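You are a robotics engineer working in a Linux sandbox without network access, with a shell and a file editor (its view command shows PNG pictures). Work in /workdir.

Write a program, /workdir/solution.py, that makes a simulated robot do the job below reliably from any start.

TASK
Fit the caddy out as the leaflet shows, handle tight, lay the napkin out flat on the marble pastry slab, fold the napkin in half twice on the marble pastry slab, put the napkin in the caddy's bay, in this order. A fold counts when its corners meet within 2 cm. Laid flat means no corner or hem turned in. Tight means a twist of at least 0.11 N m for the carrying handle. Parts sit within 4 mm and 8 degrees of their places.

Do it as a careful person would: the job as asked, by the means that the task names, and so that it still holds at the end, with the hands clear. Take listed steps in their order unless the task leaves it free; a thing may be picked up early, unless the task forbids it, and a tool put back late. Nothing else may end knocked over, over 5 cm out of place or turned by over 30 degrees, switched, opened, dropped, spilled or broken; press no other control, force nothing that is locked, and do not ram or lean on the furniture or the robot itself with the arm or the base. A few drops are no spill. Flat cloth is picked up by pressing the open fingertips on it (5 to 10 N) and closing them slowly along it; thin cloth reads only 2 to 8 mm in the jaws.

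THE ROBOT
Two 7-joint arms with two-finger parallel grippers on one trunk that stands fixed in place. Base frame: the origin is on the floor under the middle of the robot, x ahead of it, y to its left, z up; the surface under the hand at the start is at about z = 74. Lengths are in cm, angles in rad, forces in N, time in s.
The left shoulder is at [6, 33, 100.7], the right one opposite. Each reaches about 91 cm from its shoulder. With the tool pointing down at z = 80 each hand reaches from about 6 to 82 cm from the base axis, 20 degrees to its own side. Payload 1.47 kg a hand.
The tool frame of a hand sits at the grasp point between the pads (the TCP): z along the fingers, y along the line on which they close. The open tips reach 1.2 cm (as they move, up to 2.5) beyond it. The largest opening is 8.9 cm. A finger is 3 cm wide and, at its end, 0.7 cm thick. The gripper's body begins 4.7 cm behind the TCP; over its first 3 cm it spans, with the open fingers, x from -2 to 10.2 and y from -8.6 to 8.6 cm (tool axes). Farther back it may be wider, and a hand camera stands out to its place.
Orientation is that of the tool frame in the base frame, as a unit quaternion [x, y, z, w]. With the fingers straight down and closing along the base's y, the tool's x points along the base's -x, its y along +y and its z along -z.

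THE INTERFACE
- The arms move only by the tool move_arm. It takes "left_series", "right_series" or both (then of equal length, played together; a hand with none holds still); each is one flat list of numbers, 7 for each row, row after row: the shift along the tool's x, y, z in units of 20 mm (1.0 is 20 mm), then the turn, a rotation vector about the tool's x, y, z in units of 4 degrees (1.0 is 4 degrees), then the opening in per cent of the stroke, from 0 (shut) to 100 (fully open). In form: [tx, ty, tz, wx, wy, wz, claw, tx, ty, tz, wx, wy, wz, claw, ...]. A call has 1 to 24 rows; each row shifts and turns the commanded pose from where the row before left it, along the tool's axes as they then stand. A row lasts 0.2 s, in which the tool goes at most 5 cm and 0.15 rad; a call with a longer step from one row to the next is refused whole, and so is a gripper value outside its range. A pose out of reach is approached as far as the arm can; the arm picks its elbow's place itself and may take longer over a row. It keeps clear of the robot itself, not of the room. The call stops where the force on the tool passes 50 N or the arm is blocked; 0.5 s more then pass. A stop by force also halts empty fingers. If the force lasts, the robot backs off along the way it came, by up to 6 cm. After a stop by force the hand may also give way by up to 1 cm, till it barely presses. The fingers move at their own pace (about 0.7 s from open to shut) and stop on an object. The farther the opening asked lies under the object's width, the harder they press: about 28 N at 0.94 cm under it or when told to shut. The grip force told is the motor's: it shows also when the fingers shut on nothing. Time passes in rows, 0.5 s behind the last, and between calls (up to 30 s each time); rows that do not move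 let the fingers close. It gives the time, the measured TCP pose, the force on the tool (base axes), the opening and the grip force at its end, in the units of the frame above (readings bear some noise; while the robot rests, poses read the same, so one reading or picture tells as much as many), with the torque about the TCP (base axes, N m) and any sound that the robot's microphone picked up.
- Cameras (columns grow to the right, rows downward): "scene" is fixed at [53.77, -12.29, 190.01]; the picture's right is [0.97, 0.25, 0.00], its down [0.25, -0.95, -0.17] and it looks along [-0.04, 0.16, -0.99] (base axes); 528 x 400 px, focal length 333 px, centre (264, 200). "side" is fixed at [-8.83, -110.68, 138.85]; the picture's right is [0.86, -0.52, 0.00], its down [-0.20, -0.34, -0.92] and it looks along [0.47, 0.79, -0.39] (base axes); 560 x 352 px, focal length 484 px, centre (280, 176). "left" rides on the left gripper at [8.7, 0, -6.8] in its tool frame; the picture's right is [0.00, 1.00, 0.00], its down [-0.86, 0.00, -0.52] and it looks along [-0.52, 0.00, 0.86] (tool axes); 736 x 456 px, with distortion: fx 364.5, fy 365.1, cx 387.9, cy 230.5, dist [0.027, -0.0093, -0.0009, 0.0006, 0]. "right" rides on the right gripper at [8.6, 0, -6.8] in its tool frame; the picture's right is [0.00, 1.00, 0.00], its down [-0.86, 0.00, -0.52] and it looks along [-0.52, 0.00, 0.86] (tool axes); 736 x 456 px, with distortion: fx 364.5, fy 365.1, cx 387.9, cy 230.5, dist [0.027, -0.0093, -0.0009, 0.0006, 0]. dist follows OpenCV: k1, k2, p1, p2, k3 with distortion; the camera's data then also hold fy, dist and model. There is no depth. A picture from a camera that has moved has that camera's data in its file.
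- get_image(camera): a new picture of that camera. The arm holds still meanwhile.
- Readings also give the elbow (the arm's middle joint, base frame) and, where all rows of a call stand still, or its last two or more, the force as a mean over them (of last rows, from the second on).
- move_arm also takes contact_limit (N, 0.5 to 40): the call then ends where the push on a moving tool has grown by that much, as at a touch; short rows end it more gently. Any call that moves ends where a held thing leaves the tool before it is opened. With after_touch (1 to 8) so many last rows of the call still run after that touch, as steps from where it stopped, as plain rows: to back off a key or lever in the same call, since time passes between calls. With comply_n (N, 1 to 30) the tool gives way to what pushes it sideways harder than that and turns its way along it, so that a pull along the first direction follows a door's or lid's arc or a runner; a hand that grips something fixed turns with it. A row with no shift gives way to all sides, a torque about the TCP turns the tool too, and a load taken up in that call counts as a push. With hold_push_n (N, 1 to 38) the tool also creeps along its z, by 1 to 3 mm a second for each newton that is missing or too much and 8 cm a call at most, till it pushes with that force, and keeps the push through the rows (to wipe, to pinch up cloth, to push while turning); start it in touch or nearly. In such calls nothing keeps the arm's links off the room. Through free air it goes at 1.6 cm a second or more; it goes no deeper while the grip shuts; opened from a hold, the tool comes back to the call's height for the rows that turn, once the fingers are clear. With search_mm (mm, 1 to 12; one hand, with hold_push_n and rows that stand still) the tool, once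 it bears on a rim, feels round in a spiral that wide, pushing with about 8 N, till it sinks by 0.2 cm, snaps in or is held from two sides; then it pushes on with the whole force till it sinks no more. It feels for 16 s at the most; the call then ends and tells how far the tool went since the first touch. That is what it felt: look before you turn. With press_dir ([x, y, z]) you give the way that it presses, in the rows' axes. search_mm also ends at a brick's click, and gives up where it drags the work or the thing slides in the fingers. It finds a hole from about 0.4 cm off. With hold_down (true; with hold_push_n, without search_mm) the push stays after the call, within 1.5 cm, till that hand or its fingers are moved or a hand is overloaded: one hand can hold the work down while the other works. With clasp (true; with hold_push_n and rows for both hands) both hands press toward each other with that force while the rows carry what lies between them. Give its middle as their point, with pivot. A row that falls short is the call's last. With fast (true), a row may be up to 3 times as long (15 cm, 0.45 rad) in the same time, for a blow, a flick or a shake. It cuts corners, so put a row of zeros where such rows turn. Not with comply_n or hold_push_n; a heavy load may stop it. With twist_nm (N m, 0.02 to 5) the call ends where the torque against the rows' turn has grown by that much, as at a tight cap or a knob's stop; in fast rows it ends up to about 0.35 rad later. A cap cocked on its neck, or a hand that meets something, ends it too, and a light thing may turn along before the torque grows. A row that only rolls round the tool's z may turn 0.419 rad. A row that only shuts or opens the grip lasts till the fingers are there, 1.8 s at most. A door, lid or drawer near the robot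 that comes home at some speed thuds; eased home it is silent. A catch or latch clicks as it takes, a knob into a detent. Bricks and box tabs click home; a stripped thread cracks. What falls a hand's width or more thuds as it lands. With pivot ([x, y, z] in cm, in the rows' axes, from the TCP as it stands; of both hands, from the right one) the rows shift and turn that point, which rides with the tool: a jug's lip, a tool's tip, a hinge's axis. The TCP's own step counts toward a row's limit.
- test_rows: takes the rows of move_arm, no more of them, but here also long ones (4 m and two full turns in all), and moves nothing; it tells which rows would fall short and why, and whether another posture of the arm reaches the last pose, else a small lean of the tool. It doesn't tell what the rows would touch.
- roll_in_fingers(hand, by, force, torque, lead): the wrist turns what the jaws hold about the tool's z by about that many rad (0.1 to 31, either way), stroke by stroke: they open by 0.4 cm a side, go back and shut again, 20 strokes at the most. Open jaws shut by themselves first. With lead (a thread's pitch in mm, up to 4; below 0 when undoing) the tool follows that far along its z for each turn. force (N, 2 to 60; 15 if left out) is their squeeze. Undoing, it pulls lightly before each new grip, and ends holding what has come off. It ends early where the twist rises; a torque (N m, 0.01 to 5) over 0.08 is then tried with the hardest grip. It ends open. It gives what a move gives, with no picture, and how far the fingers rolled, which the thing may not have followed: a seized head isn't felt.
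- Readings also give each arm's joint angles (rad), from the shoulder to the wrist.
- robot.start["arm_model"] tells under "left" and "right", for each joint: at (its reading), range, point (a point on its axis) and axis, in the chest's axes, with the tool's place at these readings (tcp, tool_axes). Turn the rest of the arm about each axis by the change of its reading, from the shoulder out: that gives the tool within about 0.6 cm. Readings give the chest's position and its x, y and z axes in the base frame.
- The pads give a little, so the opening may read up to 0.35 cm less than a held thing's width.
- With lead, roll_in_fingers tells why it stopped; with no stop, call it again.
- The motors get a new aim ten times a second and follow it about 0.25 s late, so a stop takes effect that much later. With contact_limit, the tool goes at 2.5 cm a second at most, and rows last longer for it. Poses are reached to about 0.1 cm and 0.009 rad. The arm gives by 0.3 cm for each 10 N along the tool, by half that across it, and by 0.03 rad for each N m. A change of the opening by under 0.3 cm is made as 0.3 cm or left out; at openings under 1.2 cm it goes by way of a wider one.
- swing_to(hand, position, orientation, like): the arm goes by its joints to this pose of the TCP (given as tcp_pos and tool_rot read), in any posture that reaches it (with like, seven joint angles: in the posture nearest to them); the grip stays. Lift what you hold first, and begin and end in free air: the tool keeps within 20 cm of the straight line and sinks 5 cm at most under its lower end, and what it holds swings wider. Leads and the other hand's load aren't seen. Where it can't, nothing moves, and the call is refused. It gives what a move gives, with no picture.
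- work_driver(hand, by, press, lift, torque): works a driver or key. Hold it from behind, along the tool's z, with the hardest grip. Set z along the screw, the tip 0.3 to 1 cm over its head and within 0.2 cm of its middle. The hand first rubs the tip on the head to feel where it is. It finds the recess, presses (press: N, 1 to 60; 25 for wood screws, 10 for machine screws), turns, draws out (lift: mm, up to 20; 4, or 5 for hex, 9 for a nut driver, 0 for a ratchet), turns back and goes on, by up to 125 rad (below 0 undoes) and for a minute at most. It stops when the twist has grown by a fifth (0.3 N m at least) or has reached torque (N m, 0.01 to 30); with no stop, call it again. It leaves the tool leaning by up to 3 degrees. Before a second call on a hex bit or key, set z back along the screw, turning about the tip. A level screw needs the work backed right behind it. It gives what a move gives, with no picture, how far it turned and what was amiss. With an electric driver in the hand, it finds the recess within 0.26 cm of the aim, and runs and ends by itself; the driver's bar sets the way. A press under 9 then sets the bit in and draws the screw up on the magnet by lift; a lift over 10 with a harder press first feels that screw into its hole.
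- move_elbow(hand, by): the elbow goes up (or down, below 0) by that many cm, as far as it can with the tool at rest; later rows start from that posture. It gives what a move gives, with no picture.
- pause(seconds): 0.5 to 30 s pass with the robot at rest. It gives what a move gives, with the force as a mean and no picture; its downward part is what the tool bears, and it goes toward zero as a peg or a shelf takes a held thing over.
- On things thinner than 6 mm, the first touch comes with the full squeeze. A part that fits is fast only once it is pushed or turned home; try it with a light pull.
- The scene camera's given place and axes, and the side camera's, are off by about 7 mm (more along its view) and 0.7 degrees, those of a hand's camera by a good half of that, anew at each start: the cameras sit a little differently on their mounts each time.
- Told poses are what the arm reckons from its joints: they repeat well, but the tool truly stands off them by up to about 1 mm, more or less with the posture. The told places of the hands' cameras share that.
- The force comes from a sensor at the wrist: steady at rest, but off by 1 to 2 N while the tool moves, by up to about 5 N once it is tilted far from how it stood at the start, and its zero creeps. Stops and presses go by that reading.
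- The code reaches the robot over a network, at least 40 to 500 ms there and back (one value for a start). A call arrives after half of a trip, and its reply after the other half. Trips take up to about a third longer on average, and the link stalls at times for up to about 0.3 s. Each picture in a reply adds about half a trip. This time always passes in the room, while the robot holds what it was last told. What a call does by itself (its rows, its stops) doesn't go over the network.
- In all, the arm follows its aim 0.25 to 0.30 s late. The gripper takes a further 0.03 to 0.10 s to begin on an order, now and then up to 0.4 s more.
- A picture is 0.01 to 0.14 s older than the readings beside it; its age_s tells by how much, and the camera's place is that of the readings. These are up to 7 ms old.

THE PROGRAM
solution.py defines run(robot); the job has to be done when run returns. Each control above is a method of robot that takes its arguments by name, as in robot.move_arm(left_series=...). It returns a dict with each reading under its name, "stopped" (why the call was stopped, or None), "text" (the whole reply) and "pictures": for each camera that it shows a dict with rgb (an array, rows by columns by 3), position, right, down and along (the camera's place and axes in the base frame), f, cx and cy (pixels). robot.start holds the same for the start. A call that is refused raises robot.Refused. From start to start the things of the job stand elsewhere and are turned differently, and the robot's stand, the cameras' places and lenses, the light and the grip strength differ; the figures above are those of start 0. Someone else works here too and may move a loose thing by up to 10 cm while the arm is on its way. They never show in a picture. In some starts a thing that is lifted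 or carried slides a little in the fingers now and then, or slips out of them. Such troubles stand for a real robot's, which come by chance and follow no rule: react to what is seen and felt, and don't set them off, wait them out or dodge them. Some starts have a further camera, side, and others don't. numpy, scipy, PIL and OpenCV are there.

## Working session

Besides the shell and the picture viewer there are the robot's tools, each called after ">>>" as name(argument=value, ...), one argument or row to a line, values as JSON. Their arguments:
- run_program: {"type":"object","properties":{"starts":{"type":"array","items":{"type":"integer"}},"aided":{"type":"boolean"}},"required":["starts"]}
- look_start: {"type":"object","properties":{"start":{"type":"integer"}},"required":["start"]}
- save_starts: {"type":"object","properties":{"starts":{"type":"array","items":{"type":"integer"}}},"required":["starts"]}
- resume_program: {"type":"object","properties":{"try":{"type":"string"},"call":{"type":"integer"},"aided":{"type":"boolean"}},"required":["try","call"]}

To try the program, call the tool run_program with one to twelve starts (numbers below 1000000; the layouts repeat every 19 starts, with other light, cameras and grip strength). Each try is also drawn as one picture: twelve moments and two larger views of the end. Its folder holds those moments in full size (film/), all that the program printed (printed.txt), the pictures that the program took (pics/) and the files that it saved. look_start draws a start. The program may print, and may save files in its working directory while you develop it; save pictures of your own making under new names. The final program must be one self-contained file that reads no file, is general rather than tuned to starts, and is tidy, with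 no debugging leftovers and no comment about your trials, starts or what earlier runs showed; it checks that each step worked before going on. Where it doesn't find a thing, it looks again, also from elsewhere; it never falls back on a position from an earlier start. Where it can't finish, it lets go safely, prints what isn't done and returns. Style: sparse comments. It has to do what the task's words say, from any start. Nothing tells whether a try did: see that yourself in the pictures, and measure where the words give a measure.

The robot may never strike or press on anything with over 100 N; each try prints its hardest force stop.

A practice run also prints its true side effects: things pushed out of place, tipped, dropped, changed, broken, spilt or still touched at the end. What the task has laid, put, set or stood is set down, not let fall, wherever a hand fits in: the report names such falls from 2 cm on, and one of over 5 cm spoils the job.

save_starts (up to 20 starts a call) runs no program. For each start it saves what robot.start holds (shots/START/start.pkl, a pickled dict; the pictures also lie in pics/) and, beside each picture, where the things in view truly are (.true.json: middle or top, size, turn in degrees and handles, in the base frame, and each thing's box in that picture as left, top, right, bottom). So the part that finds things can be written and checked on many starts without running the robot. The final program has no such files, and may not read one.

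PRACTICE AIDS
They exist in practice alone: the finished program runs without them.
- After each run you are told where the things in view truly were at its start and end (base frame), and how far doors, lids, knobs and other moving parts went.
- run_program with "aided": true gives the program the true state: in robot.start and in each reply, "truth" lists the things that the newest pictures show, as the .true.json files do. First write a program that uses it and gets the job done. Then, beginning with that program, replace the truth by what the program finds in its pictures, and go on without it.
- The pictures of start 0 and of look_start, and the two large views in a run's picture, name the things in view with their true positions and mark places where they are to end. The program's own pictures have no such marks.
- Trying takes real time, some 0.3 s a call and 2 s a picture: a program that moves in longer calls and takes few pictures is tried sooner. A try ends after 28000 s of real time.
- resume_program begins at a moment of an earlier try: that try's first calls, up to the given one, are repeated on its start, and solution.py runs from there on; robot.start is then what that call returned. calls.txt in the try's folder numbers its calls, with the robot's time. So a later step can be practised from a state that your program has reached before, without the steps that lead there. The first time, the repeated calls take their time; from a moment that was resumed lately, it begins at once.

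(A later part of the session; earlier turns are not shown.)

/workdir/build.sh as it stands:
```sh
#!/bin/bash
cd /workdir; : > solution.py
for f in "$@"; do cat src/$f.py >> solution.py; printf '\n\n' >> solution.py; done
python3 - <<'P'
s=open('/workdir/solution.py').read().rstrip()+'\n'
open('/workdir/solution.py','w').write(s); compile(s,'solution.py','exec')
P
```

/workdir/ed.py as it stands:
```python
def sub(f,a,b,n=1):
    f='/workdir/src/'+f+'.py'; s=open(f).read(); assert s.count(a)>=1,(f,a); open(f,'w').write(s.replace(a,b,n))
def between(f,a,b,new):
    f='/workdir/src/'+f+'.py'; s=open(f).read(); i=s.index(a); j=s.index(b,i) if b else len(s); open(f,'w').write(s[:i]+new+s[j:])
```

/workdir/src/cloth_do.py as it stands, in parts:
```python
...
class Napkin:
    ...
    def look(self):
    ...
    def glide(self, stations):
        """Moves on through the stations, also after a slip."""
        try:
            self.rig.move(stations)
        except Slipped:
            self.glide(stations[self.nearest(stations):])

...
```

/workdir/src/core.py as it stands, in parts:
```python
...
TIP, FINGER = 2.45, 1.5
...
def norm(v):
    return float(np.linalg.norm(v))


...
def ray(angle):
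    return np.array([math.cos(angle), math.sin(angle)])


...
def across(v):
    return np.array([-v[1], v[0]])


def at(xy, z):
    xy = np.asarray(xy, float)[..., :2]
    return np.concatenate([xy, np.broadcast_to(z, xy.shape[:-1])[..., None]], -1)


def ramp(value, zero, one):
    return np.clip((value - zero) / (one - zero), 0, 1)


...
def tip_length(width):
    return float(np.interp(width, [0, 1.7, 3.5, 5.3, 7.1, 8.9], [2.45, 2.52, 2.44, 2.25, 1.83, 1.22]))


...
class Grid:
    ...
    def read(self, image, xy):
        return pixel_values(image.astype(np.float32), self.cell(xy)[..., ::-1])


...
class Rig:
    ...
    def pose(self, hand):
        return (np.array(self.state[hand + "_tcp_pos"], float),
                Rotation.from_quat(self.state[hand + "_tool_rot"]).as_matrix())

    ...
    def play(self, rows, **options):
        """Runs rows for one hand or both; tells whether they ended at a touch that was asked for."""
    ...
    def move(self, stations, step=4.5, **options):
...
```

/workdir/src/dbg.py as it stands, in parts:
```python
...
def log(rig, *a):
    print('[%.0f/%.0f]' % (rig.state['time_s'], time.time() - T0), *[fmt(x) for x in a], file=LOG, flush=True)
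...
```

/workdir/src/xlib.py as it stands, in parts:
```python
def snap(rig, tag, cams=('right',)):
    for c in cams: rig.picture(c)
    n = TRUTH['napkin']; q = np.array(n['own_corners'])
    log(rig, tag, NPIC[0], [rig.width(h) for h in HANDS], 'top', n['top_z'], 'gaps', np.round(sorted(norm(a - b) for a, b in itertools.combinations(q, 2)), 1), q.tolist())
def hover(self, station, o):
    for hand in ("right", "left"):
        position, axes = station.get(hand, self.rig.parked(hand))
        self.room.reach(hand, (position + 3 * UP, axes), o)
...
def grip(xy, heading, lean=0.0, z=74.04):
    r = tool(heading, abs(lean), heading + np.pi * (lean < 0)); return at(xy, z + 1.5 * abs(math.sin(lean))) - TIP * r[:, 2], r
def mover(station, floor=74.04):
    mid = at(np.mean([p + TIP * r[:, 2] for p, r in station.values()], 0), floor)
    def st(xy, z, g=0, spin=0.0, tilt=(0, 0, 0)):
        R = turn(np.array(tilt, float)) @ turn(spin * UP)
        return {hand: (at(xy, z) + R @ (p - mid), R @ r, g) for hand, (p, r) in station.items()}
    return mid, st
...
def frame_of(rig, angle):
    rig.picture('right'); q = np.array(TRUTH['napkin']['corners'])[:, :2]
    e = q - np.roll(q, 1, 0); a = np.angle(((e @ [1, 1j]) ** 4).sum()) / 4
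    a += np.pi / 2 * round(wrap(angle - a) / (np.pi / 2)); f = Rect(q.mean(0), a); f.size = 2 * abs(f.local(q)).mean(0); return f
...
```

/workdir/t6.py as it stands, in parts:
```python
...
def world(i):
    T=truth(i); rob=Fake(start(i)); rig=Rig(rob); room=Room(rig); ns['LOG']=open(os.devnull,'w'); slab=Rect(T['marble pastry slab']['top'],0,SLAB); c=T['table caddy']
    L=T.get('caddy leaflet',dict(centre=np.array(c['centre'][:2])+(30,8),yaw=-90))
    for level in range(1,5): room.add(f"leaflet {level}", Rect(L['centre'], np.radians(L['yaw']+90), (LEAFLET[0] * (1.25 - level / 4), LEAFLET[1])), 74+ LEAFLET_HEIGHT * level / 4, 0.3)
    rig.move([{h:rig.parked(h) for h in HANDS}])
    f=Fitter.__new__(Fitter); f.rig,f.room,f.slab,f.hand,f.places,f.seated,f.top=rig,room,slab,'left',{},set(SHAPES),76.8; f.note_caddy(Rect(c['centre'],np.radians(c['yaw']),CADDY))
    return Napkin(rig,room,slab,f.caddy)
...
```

```bash
cd /workdir && cat src/room.py src/xlib.py src/exp9.py src/exp10.py src/dbg.py src/dbgc.py src/res.py x.sh
```

```text
# ---------------------------------------------------------------- room for the hands

# The hand behind its fingers as spheres (x, y, z, radius) in the tool's axes.
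BODY = np.array([(0, 0, -6.7, 2.0), (0, 3.3, -6.7, 2.0), (0, -3.3, -6.7, 2.0), (0, 6.5, -6.8, 2.2),
                 (0, -6.5, -6.8, 2.2), (4.2, 0, -7.0, 2.3), (8.0, 1.6, -7.1, 2.5), (8.0, -1.6, -7.1, 2.5),
                 (6, 0, -12, 3.0), (0, 0, -12, 4.4), (0, 0, -18, 5.2), (0, 0, -25, 5.5)])
FOREARM = np.array([7.6, 15.0, 23.0, 31.0])
ARM_RADII = np.concatenate([BODY[:, 3], np.full(len(FOREARM), 6.0)])
WRIST_RANGE = 2.85
AMPLE = 3.0


def finger_shape(width):
    y, tip = width / 2, tip_length(width)
    one = np.array([(x, y + 0.38, tip - 0.4, 0.42) for x in (-1.1, 0, 1.1)]
                   + [(x, y + 0.6, tip - 1.7, 0.62) for x in (-0.9, 0.9)]
                   + [(x, y + 1.1, tip - 3.4, 1.1) for x in (-0.5, 0.5)] + [(0, y + 2.0, -3.4, 1.9)])
    return np.concatenate([one, one * (1, -1, 1, 1)])


SOLID_HAND = np.concatenate([finger_shape(width) for width in (STROKE, 6, 3, 0)])


class Room:
    """Boxes with rounded sides that the hands keep clear of, and ways between them."""

    def __init__(self, rig):
        self.rig, self.boxes = rig, {}

    def add(self, name, rect, top, radius=0.0):
        self.boxes[name] = rect, top, radius

    def distance(self, points, skip=()):
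        nearest = np.full(points.shape[:-1], 99.0)
        for name, (rect, top, radius) in self.boxes.items():
            if name not in skip:
                beside = np.linalg.norm(np.maximum(abs(rect.local(points)) - rect.size / 2, 0), axis=-1)
                nearest = np.minimum(nearest, np.hypot(np.maximum(beside - radius, 0), np.maximum(points[..., 2] - top, 0)))
        return nearest

    def arm(self, hand, positions, axes):
        body = positions[:, None] + BODY[:, :3] @ axes.transpose(0, 2, 1)
        back = unit(self.rig.shoulder[hand] + 12 * UP - body[:, -1])
        return np.concatenate([body, body[:, -1:] + FOREARM[:, None] * back[:, None]], 1)

    def margins(self, hand, positions, axes, front, skip=(), floor=None):
        """The least room left in each pose by the arm and by the spheres at its front."""
        arm, ahead = self.arm(hand, positions, axes), positions[:, None] + front[:, :3] @ axes.transpose(0, 2, 1)
        room = [4 * self.rig.slack(hand, positions, axes),
                (self.distance(np.concatenate([arm, ahead], 1), skip) - np.append(ARM_RADII, front[:, 3])).min(1),
                (arm[..., 2] - ARM_RADII).min(1) - max(self.rig.table, floor or 0)]
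        if floor:
            room.append((ahead[..., 2] - front[:, 3]).min(1) - floor + 0.4)
        return np.min(room, axis=0)

    def travel(self, hand, goal, front, floor, skip=(), grip=None, wanted=2.0):
        """Takes a hand to a pose by the lowest way that leaves the wanted room."""
        rig = self.rig
        start, ways = rig.pose(hand), []
        lowest = min((p + front[:, :3] @ axes.T)[:, 2].min() - p[2] for p, axes in (start, goal)) - front[:, 3].min()
        pose_at = rig.leg(hand, start, goal, rig.wrist(hand), 1)[1]
        aside = at(across(unit((goal[0] - start[0])[:2])), 0)
        options = lattice((0, 1.5, 3, 5, 8, 12, 17, 26), (0, -6, 6, -12, 12), (0.5, 1, 0))
        for lift, detour, turned in sorted(options, key=lambda option: abs(option) @ (1, 0.15, 0)):
            first, last = (rig.in_reach(hand, at(p, max(p[2], floor + 0.7 - lowest + lift)), axes) for p, axes in (start, goal))
            middle = rig.in_reach(hand, (first[0] + last[0]) / 2 + detour * aside, pose_at(turned)[1])
            way = [first, (*middle, grip), last, goal]
            trace = rig.trace([{hand: stop} for stop in way], 1.5)[hand]
            positions, axes = (np.array(column) for column in list(zip(*trace))[:2])
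            level = np.linalg.norm(positions[:, None, :2] - [start[0][:2], goal[0][:2]], axis=-1).min(1) > 1.0
            level |= np.array([min(norm(r - start[1]), norm(r - goal[1])) > 0.2 for r in axes])
            margin = self.margins(hand, positions, axes, front, skip)[level].min(initial=AMPLE)
            ways.append((margin - 0.002 * len(ways), way))
            if margin > wanted:
                break
        rig.go(hand, *max(ways, key=lambda way: way[0])[1])

    def reach(self, hand, goal, grip=None):
        self.travel(hand, goal, SOLID_HAND, self.rig.table + 9, grip=grip)

    def view(self, hand, spot, height, offset):
        self.reach(hand, self.rig.over(hand, spot, height, offset), 100)
        return self.rig.look(hand)

    def postures(self, grips, leans, front):
        """For hands given as (fingertips, heading, wrist) the best of their (lean, toward): score and axes."""
        options = []
        for hand, (tips, heading, wrist) in grips.items():
            choices = np.array(leans(hand, tips, heading))
            axes = tool(heading, choices[:, 0], choices[:, 1])
            positions = tips - TIP * axes[..., 2]
            margin = np.minimum(self.margins(hand, positions, axes, front), min(AMPLE, 10 * (WRIST_RANGE - abs(wrist))))
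            options.append((margin, choices[:, 0] ** 2, axes, self.arm(hand, positions, axes)))
        score, cost = options[0][:2]
        if len(options) == 2:
            (margin0, cost0, _, arm0), (margin1, cost1, _, arm1) = options
            apart = np.linalg.norm(arm0[:, None, :, None] - arm1[None, :, None], axis=-1)
            apart = (apart - ARM_RADII[:, None] - ARM_RADII).min((2, 3))
            score, cost = np.minimum(np.minimum.outer(margin0, margin1), apart - 1.0), np.add.outer(cost0, cost1)
        best = np.unravel_index(np.argmax(score - 2 * cost + 4 * np.minimum(score, 1)), score.shape)
        return float(score[best] - 0.5 * cost[best]), {hand: option[2][i] for hand, option, i in zip(grips, options, best)}


def calibrate(rig, hand, spot):
    """Finds how a camera sits on its mount, with bare marble behind the fingers."""
    for heading in rig.outward(hand, spot) + np.array([0.0, 0.5]):
        views = []
        for height in (21, 14):
            position = at(spot + 0.25 * height * ray(heading), rig.table + height)
            rig.go(hand, (*rig.in_reach(hand, position, tool(heading, 0.4)), 100))
            views.append(rig.look(hand))
        rig.mount[hand] = fit_mount(views)
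        if rig.mount[hand] is not None:
            return


def survey(rig, room):
    """Finds the slab, the leaflet and the table's height, and calibrates the cameras on the way."""
    for shift in ((0, 0), (10, 0), (0, 12), (0, -12)):
        spots = {hand: rig.shoulder[hand][:2] * (1, 0.75) + (43, 0) + shift for hand in HANDS}
        rig.move([{hand: rig.above(hand, 34, 100) for hand in HANDS},
                  {hand: rig.over(hand, spots[hand], 52, (-10, 0)) for hand in HANDS}])
        views = [rig.look(camera) for camera in ("left", "right", "scene")]
        slab, bare = find_slab(views, rig.table)
        if slab:
            break
    else:
        raise Failed("the marble slab was not found")
    rig.move([{hand: rig.over(hand, spots[hand] * (1, 0.6) + (27, 10), 44, (-36, spots[hand][1] / 2)) for hand in HANDS}])
    views += [rig.look(hand) for hand in HANDS]
    rig.move([{hand: rig.parked(hand) for hand in HANDS}])
    for hand in HANDS:
        calibrate(rig, hand, bare)
        if hand == "right":
            rig.go(hand, (at(bare, rig.table + 5), tool(rig.outward(hand, bare))))
            if rig.go(hand, (at(bare, rig.table - 1), None), step=0.4, contact_limit=2):
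                rig.call("pause", seconds=0.5)
                rig.table = rig.pose(hand)[0][2] - tip_length(rig.width(hand)) + 0.03 * rig.force(hand)[2]
        rig.go(hand, rig.above(hand, 16), rig.parked(hand))
    for view in views:
        view.correct(np.zeros(6) if rig.mount.get(view.hand) is None else rig.mount[view.hand])
    slab = refine_slab([view for view in views if view.hand], slab, rig.table)
    for view in views:
        white = marble_white(view, slab, rig.table)
        view.white = rig.white.setdefault(view.hand or "scene", np.array([215.0, 205, 190]) if white is None else white)
    leaflet = find_leaflet(views, slab, rig.table)
    log(rig, 'survey', slab.centre, slab.angle, rig.table, 'leaf', leaflet and (leaflet.centre, np.degrees(leaflet.angle)), find_leaflet.info, rig.mount, rig.white)
    if leaflet is None:
        raise Failed("the leaflet was not found")
    for level in range(1, 5):
        room.add(f"leaflet {level}", Rect(leaflet.centre, leaflet.angle, (LEAFLET[0] * (1.25 - level / 4), LEAFLET[1])),
                 rig.table + LEAFLET_HEIGHT * level / 4, 0.3)
    return slab, views
def snap(rig, tag, cams=('right',)):
    for c in cams: rig.picture(c)
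    n = TRUTH['napkin']; q = np.array(n['own_corners'])
    log(rig, tag, NPIC[0], [rig.width(h) for h in HANDS], 'top', n['top_z'], 'gaps', np.round(sorted(norm(a - b) for a, b in itertools.combinations(q, 2)), 1), q.tolist())
def hover(self, station, o):
    for hand in ("right", "left"):
        position, axes = station.get(hand, self.rig.parked(hand))
        self.room.reach(hand, (position + 3 * UP, axes), o)
def close(rig, station, o, force=7):
    drop = (TIP - tip_length(o * .089) - 0.3)
    rig.move([{hand: (p + drop * r[:, 2], r, o) for hand, (p, r) in station.items()}], step=1.0, contact_limit=4)
    for grips in ([o] * 4, [*np.linspace(o, 0, int(o / 6)), 0, 0]):
        rig.play({hand: [[0] * 6 + [g] for g in grips] for hand in station}, hold_push_n=force)
def grip(xy, heading, lean=0.0, z=74.04):
    r = tool(heading, abs(lean), heading + np.pi * (lean < 0)); return at(xy, z + 1.5 * abs(math.sin(lean))) - TIP * r[:, 2], r
def mover(station, floor=74.04):
    mid = at(np.mean([p + TIP * r[:, 2] for p, r in station.values()], 0), floor)
    def st(xy, z, g=0, spin=0.0, tilt=(0, 0, 0)):
        R = turn(np.array(tilt, float)) @ turn(spin * UP)
        return {hand: (at(xy, z) + R @ (p - mid), R @ r, g) for hand, (p, r) in station.items()}
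    return mid, st
def sweep(rig, station, angle, goal, hang, drag, h=3.0, on=4.0, floor=74.0, spin=0.0, back=0.0, keep=False):
    mid, st = mover(station); d = ray(angle); run = hang + drag + 3; start = goal - run * d; tilt = back * at(across(d), 0)
    rig.move([st(mid[:2], mid[2] + hang + 4), st(start, floor + hang + 4, 0, spin), st(start, floor + hang + 2.5, 0, spin)]); rig.call('pause', seconds=1.0); snap(rig, 'hang', list(station)[:1])
    rig.move([st(start + 6 * d, floor + hang - 2, 0, spin), st(goal - 6 * d, floor + h + 1.5, 0, spin, tilt), st(goal, floor + h, 0, spin, tilt)], step=3); snap(rig, 'laid', list(station)[:1])
    rig.move([st(goal, floor + h, 25, spin, tilt) | {'rows': 3}, st(goal + on * d, floor + h + 5 - 3 * back, 25, spin, tilt)], step=2)
def begin(robot):
    rig, room, slab, fitter = setup(robot)
    nap = Napkin(rig, room, slab, fitter.caddy); nap.centre = slab.centre
    return rig, nap
def frame_of(rig, angle):
    rig.picture('right'); q = np.array(TRUTH['napkin']['corners'])[:, :2]
    e = q - np.roll(q, 1, 0); a = np.angle(((e @ [1, 1j]) ** 4).sum()) / 4
    a += np.pi / 2 * round(wrap(angle - a) / (np.pi / 2)); f = Rect(q.mean(0), a); f.size = 2 * abs(f.local(q)).mean(0); return f
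def run(robot):
    try: main(*begin(robot))
    except Exception: print(traceback.format_exc(), file=LOG, flush=True)
def main(rig, nap):
    f = frame_of(rig, np.pi / 2); log(rig, f.centre, np.degrees(f.angle), f.size)
    station = {'left': grip(f.world((-0.6, 13.3)), f.angle - np.pi / 2, 0.24), 'right': grip(f.world((-0.6, -14.5)), f.angle - np.pi / 2, 0.0)}
    hover(nap, station, 45); close(rig, station, 45); snap(rig, 'pinched')
    sweep(rig, station, f.angle - 0.25, f.world((11.5, -3)), 15, 3, spin=-0.25)
    nap.look()
def run(robot):
    try:
        rig, room, slab, fitter = setup(robot)
        nap = Napkin(rig, room, slab, fitter.caddy); nap.centre = slab.centre
        cloth = nap.look(); s = cloth.shape
        k = int(np.argmin(s.size)); out = s.axes[k] * np.sign(s.axes[k] @ ray(np.radians(255))); along = across(out)
        for u, inset, opening, force, rows in TESTS:
            p = s.centre + u * along + (s.size[k] / 2 - inset) * out
            axes = tool(bearing(out)); pos = at(p, rig.table + TIP); low = at(p, rig.table + tip_length(opening * .089))
            if rig.pose('right')[0][2] > 90: room.reach('right', (pos + 3 * UP, axes), opening)
            else: rig.go('right', (pos + 4 * UP, axes, opening))
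            rig.move([{'right': (low + 0.3 * UP, axes, opening)}], step=1.0, contact_limit=4)
            try:
                rig.picture('right'); q0 = np.array(TRUTH['napkin']['own_corners'])
                for grips in ([opening] * 4, [*np.linspace(opening, 0, rows), 0, 0]):
                    rig.play({'right': [[0] * 6 + [g] for g in grips]}, hold_push_n=force)
                w = [rig.width('right')]
                rig.go('right', (pos + 3.5 * UP, axes, 0)); w.append(rig.width('right'))
                rig.picture('right'); q = np.array(TRUTH['napkin']['own_corners'])
                log(rig, NPIC[0], (u, inset, opening, force, rows), w, 'moved', (q - q0)[:, :2] @ along)
                rig.move([{'right': (pos + 0.3 * UP, axes, 0)}], step=1.0, contact_limit=2)
                rig.play({'right': [[0] * 6 + [g] for g in np.linspace(0, opening, 10)]}, hold_push_n=3)
            except Slipped: log(rig, 'slipped')
            rig.go('right', (pos + 5 * UP, axes, opening))
        nap.look()
    except Exception:
        print(traceback.format_exc(), file=LOG, flush=True)
TESTS = [(0, 2.5, 100, 8, 20), (-9, 2.5, 75, 8, 14), (9, 2.5, 75, 20, 14), (0, 5, 60, 30, 10), (-9, 2.5, 60, 3, 10), (9, 2.5, 60, 8, 2)]
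import pickle, time, traceback
T0 = time.time(); LOG = open('log.txt', 'w')
def fmt(x):
    if isinstance(x, (np.ndarray, float, np.floating)): return np.round(x, 2).tolist()
    if isinstance(x, (tuple, list)): return [fmt(y) for y in x]
    if isinstance(x, dict): return {k: fmt(y) for k, y in x.items() if k not in ('box', 'size', 'name')}
    return x
def log(rig, *a):
    print('[%.0f/%.0f]' % (rig.state['time_s'], time.time() - T0), *[fmt(x) for x in a], file=LOG, flush=True)
TRUTH = {}
NPIC = [0]
def err(name, place):
    o = TRUTH.get({'handle': 'carrying handle', 'lid': 'mustard pot lid'}.get(name, name))
    return o and (place.along(SHAPES[name].height / 2) - o['centre'], o['tilt'])
def picture(self, camera):
    reply = self.robot.get_image(camera=camera)
    picture = reply["pictures"][camera]
    for o in reply.get('truth') or []: TRUTH[o['name']] = o
    args = (camera, self.pose(camera), self.width(camera)) if camera in HANDS else ()
    NPIC[0] += 1
    pic = dict(picture); pic['rgb'] = cv2.imencode('.png', np.asarray(pic['rgb']))[1]
    pickle.dump(dict(picture=pic, args=args, mount=self.mount.get(camera), white=self.white.get(camera), table=self.table, truth=reply.get('truth'), time=self.state['time_s']), open('view_%03d_%s.pkl' % (NPIC[0], camera), 'wb'))
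    return picture
Rig.picture = picture
_call = Rig.call
def call(self, name, **kw):
    try: return _call(self, name, **kw)
    finally:
        for line in self.state['text'].split('\n'):
            if 'out of reach' in line or 'sound' in line or 'clear of' in line or ('stop' in line and 'as was asked' not in line and 'so far' not in line): log(self, '  !', line[:200])
Rig.call = call
import random
_look = Napkin.look
def look(self):
    cloth = _look(self); n = TRUTH.get('napkin')
    extra = ()
    if n:
        q = np.array(n['own_corners']); d = sorted(norm(a - b) for a, b in itertools.combinations(q, 2))
        extra = 'open', n['lies_open'], 'top', n.get('top_z'), 'gaps', np.round(d, 1), 'z', q[:, 2], 'err', cloth.shape.centre - q.mean(0)[:2]
    log(self.rig, 'LOOK', NPIC[0], *extra, 'area', cloth.area / SIDE ** 2, 'size', cloth.shape.size, 'sides', cloth.sides, 'flaws', cloth.flaws, 'cut', len(cloth.cut), 'hems', [(round(h.length), h.corner) for h in cloth.hems])
    return cloth
Napkin.look = look

STATE = {'mount': {'right': [0.2564309644541883, -0.06558710085740241, 0.3661531568534772, -0.007938833684099096, -0.003221157110301029, -0.0038185978762039293]}, 'white': {'right': [190.60174560546875, 175.87261962890625, 157.5568389892578]}, 'table': 74.04192222222223, 'truth': {'table caddy': {'centre': [49.7, 17.4, 75.9], 'yaw': -173.0}, 'salt shaker': {'centre': [47.1, 45.4, 78.3], 'yaw': 26.0}, 'pepper shaker': {'centre': [29.7, 27.0, 78.3], 'yaw': -6.0}, 'toothpick holder': {'centre': [54.3, 36.6, 78.1], 'yaw': -55.0}, 'mustard pot': {'centre': [40.3, 42.1, 77.1], 'yaw': 21.0}, 'mustard pot lid': {'centre': [48.0, 36.5, 76.3], 'yaw': -90.0}, 'carrying handle': {'centre': [54.0, 42.7, 81.1], 'yaw': -90.0}, 'napkin': {'centre': [49.2, 21.0, 76.2]}, 'marble pastry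 slab': {'top': [49.5, -19.5, 74.0], 'yaw': 90.0}, "caddy's bay": {'top': [49.3, 20.3, 75.6], 'yaw': -173.0}, 'small maple board': {'centre': [43.5, 25.5, 74.5], 'yaw': -90.0}, 'handle block': {'centre': [54.0, 42.7, 75.8], 'yaw': -90.0}, 'caddy leaflet': {'centre': [80.1, 14.1, 87.3], 'yaw': -89.0}}, 'start': {'chest position': [0.01, 0.0, 100.7], 'arm_model': {'left': {'at': [1.25332, -0.7182, -0.69516, 2.14484, -0.4379, 1.5879, -2.45777], 'range': [[-3.05433, 3.05433], [-2.02458, 2.05949], [-3.05433, 3.05433], [-0.05236, 3.15905], [-3.05433, 3.05433], [-1.65806, 3.10669], [-3.05433, 3.05433]], 'point': [[6.0, 33.0, 0.0], [6.0, 33.0, 0.0], [-0.02, 51.32, 22.06], [4.12, 49.48, 24.71], [32.62, 30.41, 32.27], [32.62, 30.41, 32.27], [38.51, 25.63, 22.56]], 'axis': [[0.0, 0.0, -1.0], [0.95, 0.3122, 0.0], [0.2055, -0.6252, -0.753], [0.5789, 0.698, -0.4215], [-0.7742, 0.6328, -0.0155], [0.6328, 0.7743, 0.0028], [-0.0006, -0.0031, 1.0]], 'slides': [False, False, False, False, False, False, False], 'tcp': [38.52, 25.68, 7.58], 'tool_axes': [[-1.0, 0.0014, -0.0006], [0.0014, 1.0, 0.0031], [0.0006, 0.0031, -1.0]]}, 'right': {'at': [0.88837, -0.31189, -0.22585, 2.04081, -0.07173, 1.40324, -2.46091], 'range': [[-3.05433, 3.05433], [-2.02458, 2.05949], [-3.05433, 3.05433], [-0.05236, 3.15905], [-3.05433, 3.05433], [-1.65806, 3.10669], [-3.05433, 3.05433]], 'point': [[6.0, -33.0, 0.0], [6.0, -33.0, 0.0], [0.33, -39.98, 27.89], [4.32, -36.94, 29.46], [31.81, -15.19, 31.45], [31.81, -15.19, 31.45], [37.73, -10.38, 21.76]], 'axis': [[0.0, 0.0, 1.0], [-0.7761, 0.6306, 0.0], [-0.1935, -0.2381, 0.9518], [-0.622, 0.78, 0.0687], [0.7641, 0.6238, -0.1645], [-0.6326, 0.7745, -0.0019], [0.0029, -0.0001, -1.0]], 'slides': [False, False, False, False, False, False, False], 'tcp': [37.77, -10.38,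 6.78], 'tool_axes': [[-1.0, -0.0042, -0.0029], [-0.0042, 1.0, -0.0001], [0.0029, -0.0001, -1.0]]}}}}
def setup(robot):
    for k, v in STATE['start'].items(): robot.start.setdefault(k, v)
    rig = Rig(robot); room = Room(rig); T = STATE['truth']
    rig.mount = {k: np.array(v) for k, v in STATE['mount'].items()}; rig.white = {k: np.array(v) for k, v in STATE['white'].items()}; rig.table = STATE['table']
    slab = Rect(T['marble pastry slab']['top'], 0, SLAB); L = T['caddy leaflet']; c = T['table caddy']
    for level in range(1, 5): room.add(f"leaflet {level}", Rect(L['centre'], np.radians(L['yaw'] + 90), (LEAFLET[0] * (1.25 - level / 4), LEAFLET[1])), 74 + LEAFLET_HEIGHT * level / 4, 0.3)
    f = Fitter.__new__(Fitter); f.rig, f.room, f.slab, f.hand, f.places, f.seated, f.top = rig, room, slab, 'left', {}, set(SHAPES), rig.table + CADDY_TOP
    f.note_caddy(Rect(c['centre'], np.radians(c['yaw']), CADDY))
    for name, shape in SHAPES.items():
        o = T.get({'handle': 'carrying handle', 'lid': 'mustard pot lid'}.get(name, name))
        if o: room.add('loose ' + name, Rect(o['centre'], 0), o['centre'][2] + shape.height / 2, shape.radius)
    return rig, room, slab, f
./build.sh core survey room parts_see parts_do cloth_see cloth_do dbg dbgc res xlib ${1:-exp9}
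```

View /workdir/start0/pics/000_scene.png

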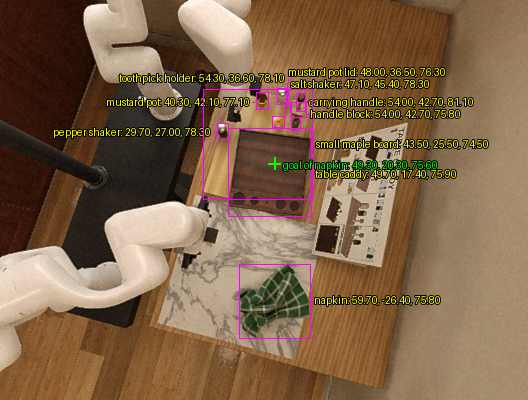

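```bash
cd /workdir && cat >> src/xlib.py <<'EOF'
def nip(nap, spots, o=45, bite=2.4, force=7, n=8, lag=1):
    """spots: hand -> (edge point, inward, heading, lean)."""
    rig = nap.rig; half = o * .089 / 2
    station = {h: grip(e + (bite - half) * d, heading, lean) for h, (e, d, heading, lean) in spots.items()}
    hover(nap, station, o)
    drop = (TIP - tip_length(o * .089) - 0.3)
    rig.move([{hand: (p + drop * r[:, 2], r, o) for hand, (p, r) in station.items()}], step=1.0, contact_limit=4)
    rig.play({hand: [[0] * 6 + [o]] * 4 for hand in station}, hold_push_n=force)
    rows = {}
    for h, (e, d, _, _) in spots.items():
        sign = np.sign(station[h][1][:2, 1] @ d); step = sign * (half - 0.1) / n / 2
        shifts = [step] * n + [0] * (lag + 2); grips = [o] * lag + [*np.linspace(o, 0, n + 1)[1:]] + [0, 0]
        rows[h] = [[0, s, 0, 0, 0, 0, g] for s, g in zip(shifts, grips)]
    try: rig.play(rows, hold_push_n=force)
    except Slipped: log(rig, 'slipped in nip')
    return {h: (p + at((half - 0.1) * spots[h][1], 0), r) for h, (p, r) in station.items()}
def carry(rig, station, d, run, top, h=2.5, on=3.0, floor=74.04, back=0.0, bulge=0.3, shots=True):
    mid, st = mover(station); tilt = back * at(across(d), 0)
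    ts = np.linspace(0, 1, 13)[1:]
    zs = top * ((1 - bulge) * (1 - abs(2 * ts - 1)) + bulge * np.sin(np.pi * ts) ** 0.7); zs = np.where(ts > 0.5, h + zs * (top - h) / top, zs)
    path = [st(mid[:2] + t * run * d, floor + z, 0, 0, tilt * ramp(t, 0.4, 1)) for t, z in zip(ts, np.nan_to_num(zs, nan=h))]
    rig.move(path[:6], step=3)
    if shots: snap(rig, 'top', ['right', 'scene'])
    rig.move(path[6:], step=3); snap(rig, 'laid', ['right'] if shots else ['scene'])
    goal = mid[:2] + run * d
    rig.move([st(goal, floor + h, 25, 0, tilt) | {'rows': 3}, st(goal + on * d, floor + h + 4, 25, 0, tilt)], step=2)
EOF
cat > src/exp9.py <<'EOF'
def main(rig, nap):
    f = frame_of(rig, 0); log(rig, f.centre, np.degrees(f.angle), f.size); snap(rig, 'start')
    L, W = f.size; d = -ray(f.angle)
    spots = {'left': (f.world((L / 2, W / 2 - 2.2)), d, f.angle + np.pi / 2, -0.12), 'right': (f.world((L / 2, -W / 2 + 2.2)), d, f.angle - np.pi / 2, -0.12)}
    station = nip(nap, spots); snap(rig, 'pinched')
    carry(rig, station, d, L - 2.4 - 3.3, 12.5)
    nap.look()
EOF
./x.sh; cat vm.py
```

```text
"""python vm.py RUN cols scale [ids] : montage of a run's pictures"""
import sys; from lv import *
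ns=lib('core'); d=glob.glob('runs/%s*'%sys.argv[1])[0]; ims=[];L=[]
for f in sorted(glob.glob(d+'/view*')):
    n=int(f.split('view_')[1][:3])
    if len(sys.argv)>4 and str(n) not in sys.argv[4:]: continue
    v=load(f,ns); ims.append(v.rgb[:,:,::-1].copy()); L.append(f.split('view_')[1][:-4])
mont(ims,int(sys.argv[2]),'/tmp/a.png',L,float(sys.argv[3]))
```

>>> resume_program(
  try="012_start57",
  call=136,
  aided=true,
)

```text
start 57: the program ran to its end; ended at 396 s after 4 calls; force stops 0; side effects: none; picture: runs/026_start57/film.png
truly, at the start (base frame, cm): table caddy middle [49.7, 17.4, 75.9], turned -173.0 degrees; salt shaker middle [47.1, 45.4, 78.3], turned 26.0 degrees; pepper shaker middle [29.7, 27.0, 78.3], turned -6.0 degrees; toothpick holder middle [54.3, 36.6, 78.1], turned -55.0 degrees; mustard pot middle [40.3, 42.1, 77.1], turned 21.0 degrees; mustard pot lid middle [48.0, 36.5, 76.3], turned -90.0 degrees; carrying handle middle [54.0, 42.7, 81.1], turned -90.0 degrees; napkin middle [59.7, -26.4, 75.8], its own corners [[60.0, -35.2, 74.1], [51.9, -27.5, 74.2], [65.6, -15.0, 74.1], [74.9, -27.7, 74.1]], 31% lying open; marble pastry slab top [49.5, -19.5, 74.0], turned 90.0 degrees; caddy's bay top [49.3, 20.3, 75.6], turned -173.0 degrees; small maple board middle [43.5, 25.5, 74.5], turned -90.0 degrees; handle block middle [54.0, 42.7, 75.8], turned -90.0 degrees; caddy leaflet middle [80.1, 14.1, 87.3], turned -89.0 degrees
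truly, at the end (base frame, cm): table caddy middle [49.7, 17.4, 75.9], turned -173.0 degrees; salt shaker middle [47.1, 45.4, 78.3], turned 26.0 degrees; pepper shaker middle [29.7, 27.0, 78.3], turned -6.0 degrees; toothpick holder middle [54.3, 36.6, 78.1], turned -55.0 degrees; mustard pot middle [40.3, 42.1, 77.1], turned 21.0 degrees; mustard pot lid middle [48.0, 36.5, 76.3], turned -90.0 degrees; carrying handle middle [54.0, 42.7, 81.1], turned -90.0 degrees; napkin middle [49.3, -17.2, 74.1], its own corners [[63.3, -29.0, 74.1], [31.5, -20.8, 74.4], [30.9, -20.4, 74.2], [62.9, -28.7, 74.1]], 52% lying open; marble pastry slab top [49.5, -19.5, 74.0], turned 90.0 degrees; caddy's bay top [49.4, 20.3, 75.6], turned -173.0 degrees; caddy leaflet middle [80.1, 14.1, 87.3], turned -89.0 degrees; small maple board middle [43.5, 25.5, 74.5], turned -90.0 degrees
```

```bash
cd /workdir && cat runs/026*/log.txt && python vm.py 026 3 0.7
```

```text
[385/2] [49.35, -16.7] -14.91 [33.52, 16.62]
[385/4] start 2 [8.88, 8.88] top 74.9 gaps [0.5, 0.7, 32.4, 32.8, 33.1, 33.5] [[63.3, -29.0, 74.1], [31.5, -20.8, 74.4], [30.9, -20.4, 74.2], [62.9, -28.7, 74.1]]
[396/16]   ! left hand out of reach, approached as far as the arm can: row 16 (row 16: the arm is stretched; short by 0.3 cm and 0.0 rad)
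Traceback (most recent call last):
  File "solution.py", line 2007, in run
    try: main(*begin(robot))
         ~~~~^^^^^^^^^^^^^^^
  File "solution.py", line 2041, in main
    station = nip(nap, spots); snap(rig, 'pinched')
  File "solution.py", line 2013, in nip
    hover(nap, station, o)
    ~~~~~^^^^^^^^^^^^^^^^^
  File "solution.py", line 1979, in hover
    self.room.reach(hand, (position + 3 * UP, axes), o)
    ~~~~~~~~~~~~~~~^^^^^^^^^^^^^^^^^^^^^^^^^^^^^^^^^^^^
  File "solution.py", line 664, in reach
    self.travel(hand, goal, SOLID_HAND, self.rig.table + 9, grip=grip)
    ~~~~~~~~~~~^^^^^^^^^^^^^^^^^^^^^^^^^^^^^^^^^^^^^^^^^^^^^^^^^^^^^^^
  File "solution.py", line 661, in travel
    rig.go(hand, *max(ways, key=lambda way: way[0])[1])
    ~~~~~~^^^^^^^^^^^^^^^^^^^^^^^^^^^^^^^^^^^^^^^^^^^^^
  File "solution.py", line 402, in go
    return self.move([{hand: stop} for stop in stops], step, **options)
           ~~~~~~~~~^^^^^^^^^^^^^^^^^^^^^^^^^^^^^^^^^^^^^^^^^^^^^^^^^^^
  File "solution.py", line 398, in move
    raise Halted("a pose is out of reach")
<run_path>.Halted: a pose is out of reach
```

```bash
cd /workdir && sed -i 's/f.angle + np.pi \/ 2, -0.12)/f.angle + np.pi \/ 2, -0.34)/; s/W \/ 2 - 2.2)), d, f.angle + /W \/ 2 - 3.2)), d, f.angle + /; s/f.angle - np.pi \/ 2, -0.12)/f.angle - np.pi \/ 2, 0.0)/' src/exp9.py && cat src/exp9.py && ./x.sh
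```

```text
def main(rig, nap):
    f = frame_of(rig, 0); log(rig, f.centre, np.degrees(f.angle), f.size); snap(rig, 'start')
    L, W = f.size; d = -ray(f.angle)
    spots = {'left': (f.world((L / 2, W / 2 - 3.2)), d, f.angle + np.pi / 2, -0.34), 'right': (f.world((L / 2, -W / 2 + 2.2)), d, f.angle - np.pi / 2, 0.0)}
    station = nip(nap, spots); snap(rig, 'pinched')
    carry(rig, station, d, L - 2.4 - 3.3, 12.5)
    nap.look()
```

>>> resume_program(
  try="012_start57",
  call=136,
  aided=true,
)

```text
start 57: the program ran to its end; ended at 397 s after 4 calls; force stops 0; side effects: none; picture: runs/027_start57/film.png
truly, at the start (base frame, cm): table caddy middle [49.7, 17.4, 75.9], turned -173.0 degrees; salt shaker middle [47.1, 45.4, 78.3], turned 26.0 degrees; pepper shaker middle [29.7, 27.0, 78.3], turned -6.0 degrees; toothpick holder middle [54.3, 36.6, 78.1], turned -55.0 degrees; mustard pot middle [40.3, 42.1, 77.1], turned 21.0 degrees; mustard pot lid middle [48.0, 36.5, 76.3], turned -90.0 degrees; carrying handle middle [54.0, 42.7, 81.1], turned -90.0 degrees; napkin middle [59.7, -26.4, 75.8], its own corners [[60.0, -35.2, 74.1], [51.9, -27.5, 74.2], [65.6, -15.0, 74.1], [74.9, -27.7, 74.1]], 31% lying open; marble pastry slab top [49.5, -19.5, 74.0], turned 90.0 degrees; caddy's bay top [49.3, 20.3, 75.6], turned -173.0 degrees; small maple board middle [43.5, 25.5, 74.5], turned -90.0 degrees; handle block middle [54.0, 42.7, 75.8], turned -90.0 degrees; caddy leaflet middle [80.1, 14.1, 87.3], turned -89.0 degrees
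truly, at the end (base frame, cm): table caddy middle [49.7, 17.4, 75.9], turned -173.0 degrees; salt shaker middle [47.1, 45.4, 78.3], turned 26.0 degrees; pepper shaker middle [29.7, 27.0, 78.3], turned -6.0 degrees; toothpick holder middle [54.3, 36.6, 78.1], turned -55.0 degrees; mustard pot middle [40.3, 42.1, 77.1], turned 21.0 degrees; mustard pot lid middle [48.0, 36.5, 76.3], turned -90.0 degrees; carrying handle middle [54.0, 42.7, 81.1], turned -90.0 degrees; napkin middle [49.3, -17.2, 74.1], its own corners [[63.3, -29.0, 74.1], [31.5, -20.8, 74.4], [30.9, -20.4, 74.2], [62.9, -28.7, 74.1]], 52% lying open; marble pastry slab top [49.5, -19.5, 74.0], turned 90.0 degrees; caddy's bay top [49.4, 20.3, 75.6], turned -173.0 degrees; caddy leaflet middle [80.1, 14.1, 87.3], turned -89.0 degrees
```

```bash
cd /workdir && cat runs/027*/log.txt && python vm.py 027 3 0.7
```

```text
[385/3] [49.35, -16.7] -14.91 [33.52, 16.62]
[385/4] start 2 [8.88, 8.88] top 74.9 gaps [0.5, 0.7, 32.4, 32.8, 33.1, 33.5] [[63.3, -29.0, 74.1], [31.5, -20.8, 74.4], [30.9, -20.4, 74.2], [62.9, -28.7, 74.1]]
[397/15]   ! left hand out of reach, approached as far as the arm can: row 18 (row 18: the arm is stretched; short by 0.8 cm and 0.0 rad)
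Traceback (most recent call last):
  File "solution.py", line 2007, in run
    try: main(*begin(robot))
         ~~~~^^^^^^^^^^^^^^^
  File "solution.py", line 2041, in main
    station = nip(nap, spots); snap(rig, 'pinched')
  File "solution.py", line 2013, in nip
    hover(nap, station, o)
    ~~~~~^^^^^^^^^^^^^^^^^
  File "solution.py", line 1979, in hover
    self.room.reach(hand, (position + 3 * UP, axes), o)
    ~~~~~~~~~~~~~~~^^^^^^^^^^^^^^^^^^^^^^^^^^^^^^^^^^^^
  File "solution.py", line 664, in reach
    self.travel(hand, goal, SOLID_HAND, self.rig.table + 9, grip=grip)
    ~~~~~~~~~~~^^^^^^^^^^^^^^^^^^^^^^^^^^^^^^^^^^^^^^^^^^^^^^^^^^^^^^^
  File "solution.py", line 661, in travel
    rig.go(hand, *max(ways, key=lambda way: way[0])[1])
    ~~~~~~^^^^^^^^^^^^^^^^^^^^^^^^^^^^^^^^^^^^^^^^^^^^^
  File "solution.py", line 402, in go
    return self.move([{hand: stop} for stop in stops], step, **options)
           ~~~~~~~~~^^^^^^^^^^^^^^^^^^^^^^^^^^^^^^^^^^^^^^^^^^^^^^^^^^^
  File "solution.py", line 398, in move
    raise Halted("a pose is out of reach")
<run_path>.Halted: a pose is out of reach
```

```bash
cd /workdir && cat > src/exp9.py <<'EOF'
def main(rig, nap):
    f = frame_of(rig, 0); log(rig, f.centre, np.degrees(f.angle), f.size); snap(rig, 'start')
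    L, W = f.size; d = ray(f.angle)
    spots = {'left': (f.world((-L / 2, W / 2 - 3.0)), d, f.angle + np.pi / 2, -0.3), 'right': (f.world((-L / 2, -W / 2 + 2.2)), d, f.angle - np.pi / 2, 0.0)}
    station = nip(nap, spots); snap(rig, 'pinched')
    carry(rig, station, d, L - 2.4 - 3.3, 12.5)
    nap.look()
EOF
./x.sh
```

```text
(no output)
```

>>> resume_program(
  try="012_start57",
  call=136,
  aided=true,
)

```text
start 57: the program ran to its end; ended at 408 s after 9 calls; force stops 0; side effects: supper napkin is still touched; picture: runs/028_start57/film.png
truly, at the start (base frame, cm): table caddy middle [49.7, 17.4, 75.9], turned -173.0 degrees; salt shaker middle [47.1, 45.4, 78.3], turned 26.0 degrees; pepper shaker middle [29.7, 27.0, 78.3], turned -6.0 degrees; toothpick holder middle [54.3, 36.6, 78.1], turned -55.0 degrees; mustard pot middle [40.3, 42.1, 77.1], turned 21.0 degrees; mustard pot lid middle [48.0, 36.5, 76.3], turned -90.0 degrees; carrying handle middle [54.0, 42.7, 81.1], turned -90.0 degrees; napkin middle [59.7, -26.4, 75.8], its own corners [[60.0, -35.2, 74.1], [51.9, -27.5, 74.2], [65.6, -15.0, 74.1], [74.9, -27.7, 74.1]], 31% lying open; marble pastry slab top [49.5, -19.5, 74.0], turned 90.0 degrees; caddy's bay top [49.3, 20.3, 75.6], turned -173.0 degrees; small maple board middle [43.5, 25.5, 74.5], turned -90.0 degrees; handle block middle [54.0, 42.7, 75.8], turned -90.0 degrees; caddy leaflet middle [80.1, 14.1, 87.3], turned -89.0 degrees
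truly, at the end (base frame, cm): table caddy middle [49.7, 17.4, 75.9], turned -173.0 degrees; salt shaker middle [47.1, 45.4, 78.3], turned 26.0 degrees; pepper shaker middle [29.7, 27.0, 78.3], turned -6.0 degrees; toothpick holder middle [54.3, 36.6, 78.1], turned -55.0 degrees; mustard pot middle [40.3, 42.1, 77.1], turned 21.0 degrees; mustard pot lid middle [48.0, 36.5, 76.3], turned -90.0 degrees; carrying handle middle [54.0, 42.7, 81.1], turned -90.0 degrees; napkin middle [49.6, -17.3, 74.5], its own corners [[63.0, -28.8, 74.1], [36.6, -21.7, 79.4], [36.7, -21.3, 78.5], [62.6, -28.4, 74.1]], 46% lying open; marble pastry slab top [49.5, -19.5, 74.0], turned 90.0 degrees; caddy's bay top [49.4, 20.3, 75.6], turned -173.0 degrees; small maple board middle [43.5, 25.5, 74.5], turned -90.0 degrees; caddy leaflet middle [80.1, 14.1, 87.3], turned -89.0 degrees
```

```bash
cd /workdir && cat runs/028*/log.txt && python vm.py 028 3 0.7
```

```text
[385/2] [49.35, -16.7] -14.91 [33.52, 16.62]
[385/3] start 2 [8.88, 8.88] top 74.9 gaps [0.5, 0.7, 32.4, 32.8, 33.1, 33.5] [[63.3, -29.0, 74.1], [31.5, -20.8, 74.4], [30.9, -20.4, 74.2], [62.9, -28.7, 74.1]]
[406/59] pinched 3 [0.56, 0.56] top 75.7 gaps [0.6, 0.8, 30.3, 30.5, 30.8, 30.9] [[63.0, -28.8, 74.1], [33.2, -20.6, 75.6], [33.3, -20.7, 74.8], [62.6, -28.4, 74.1]]
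[408/68]   ! stopped in row 4 (left hand): the held thing left the tool; the commanded pose is now the measured one
Traceback (most recent call last):
  File "solution.py", line 2007, in run
    try: main(*begin(robot))
         ~~~~^^^^^^^^^^^^^^^
  File "solution.py", line 2042, in main
    carry(rig, station, d, L - 2.4 - 3.3, 12.5)
    ~~~~~^^^^^^^^^^^^^^^^^^^^^^^^^^^^^^^^^^^^^^
  File "solution.py", line 2030, in carry
    rig.move(path[:6], step=3)
    ~~~~~~~~^^^^^^^^^^^^^^^^^^
  File "solution.py", line 394, in move
    touched = self.play({hand: [[*(r0.T @ (p1 - p0) / 2), *(np.degrees(rotvec(r0.T @ r1)) / 4), grip]
  File "solution.py", line 385, in play
    raise Slipped(stopped)
<run_path>.Slipped: stopped in row 4 (left hand): the held thing left the tool; the commanded pose is now the measured one
```

```bash
cd /workdir && ls runs/028*/ runs/028*/film | head -30; cat runs/028*/calls.txt | tail -5
```

```text
runs/028_start57/:
calls.txt
film
film.png
log.txt
pics
printed.txt
solution.py
view_001_right.pkl
view_002_right.pkl
view_003_right.pkl

runs/028_start57/film:
00_385s.png
01_385s.png
02_385s.png
03_406s.png
04_406s.png
05_406s.png
06_406s.png
07_406s.png
08_406s.png
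09_408s.png
10_408s.png
11_408s.png
141 396.8 s move_arm
142 398.4 s move_arm
143 406.1 s move_arm
144 406.4 s get_image
145 408.0 s move_arm
```

View /tmp/a.png

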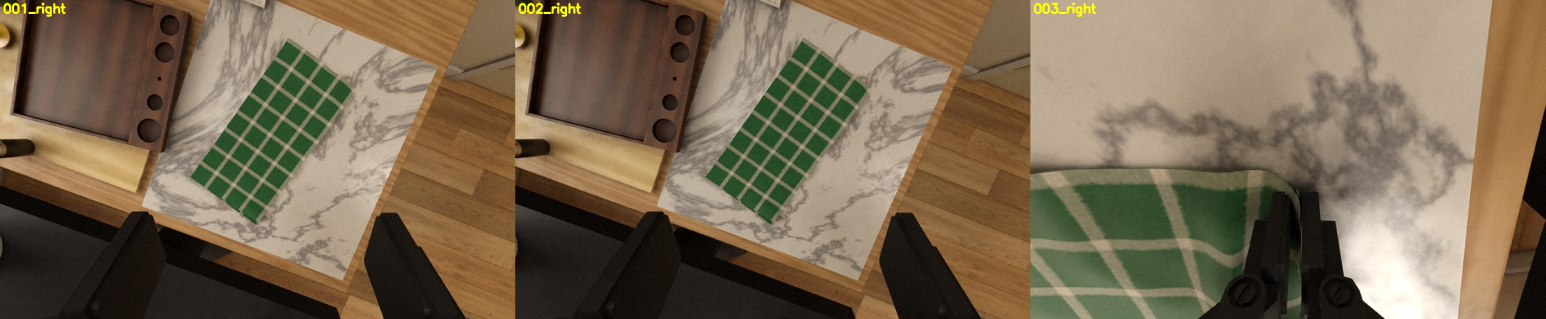

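```bash
cd /workdir && python - <<'EOF'
from ed import *
s=open('src/xlib.py').read()
s=s.replace("    rig.move(path[:6], step=3)\n","    glide(rig, path[:6], 3)\n").replace("    rig.move(path[6:], step=3); snap","    glide(rig, path[6:], 3); snap")
s+='''def glide(rig, path, step):
    try: rig.move(path, step=step)
    except Slipped:
        snap(rig, 'SLIP', ['left'])
        i = int(np.argmin([sum(norm(pose[0] - rig.pose(hand)[0]) for hand, pose in station.items()) for station in path]))
        glide(rig, path[i:], step)
'''
open('src/xlib.py','w').write(s)
EOF
./x.sh
```

```text
(no output)
```

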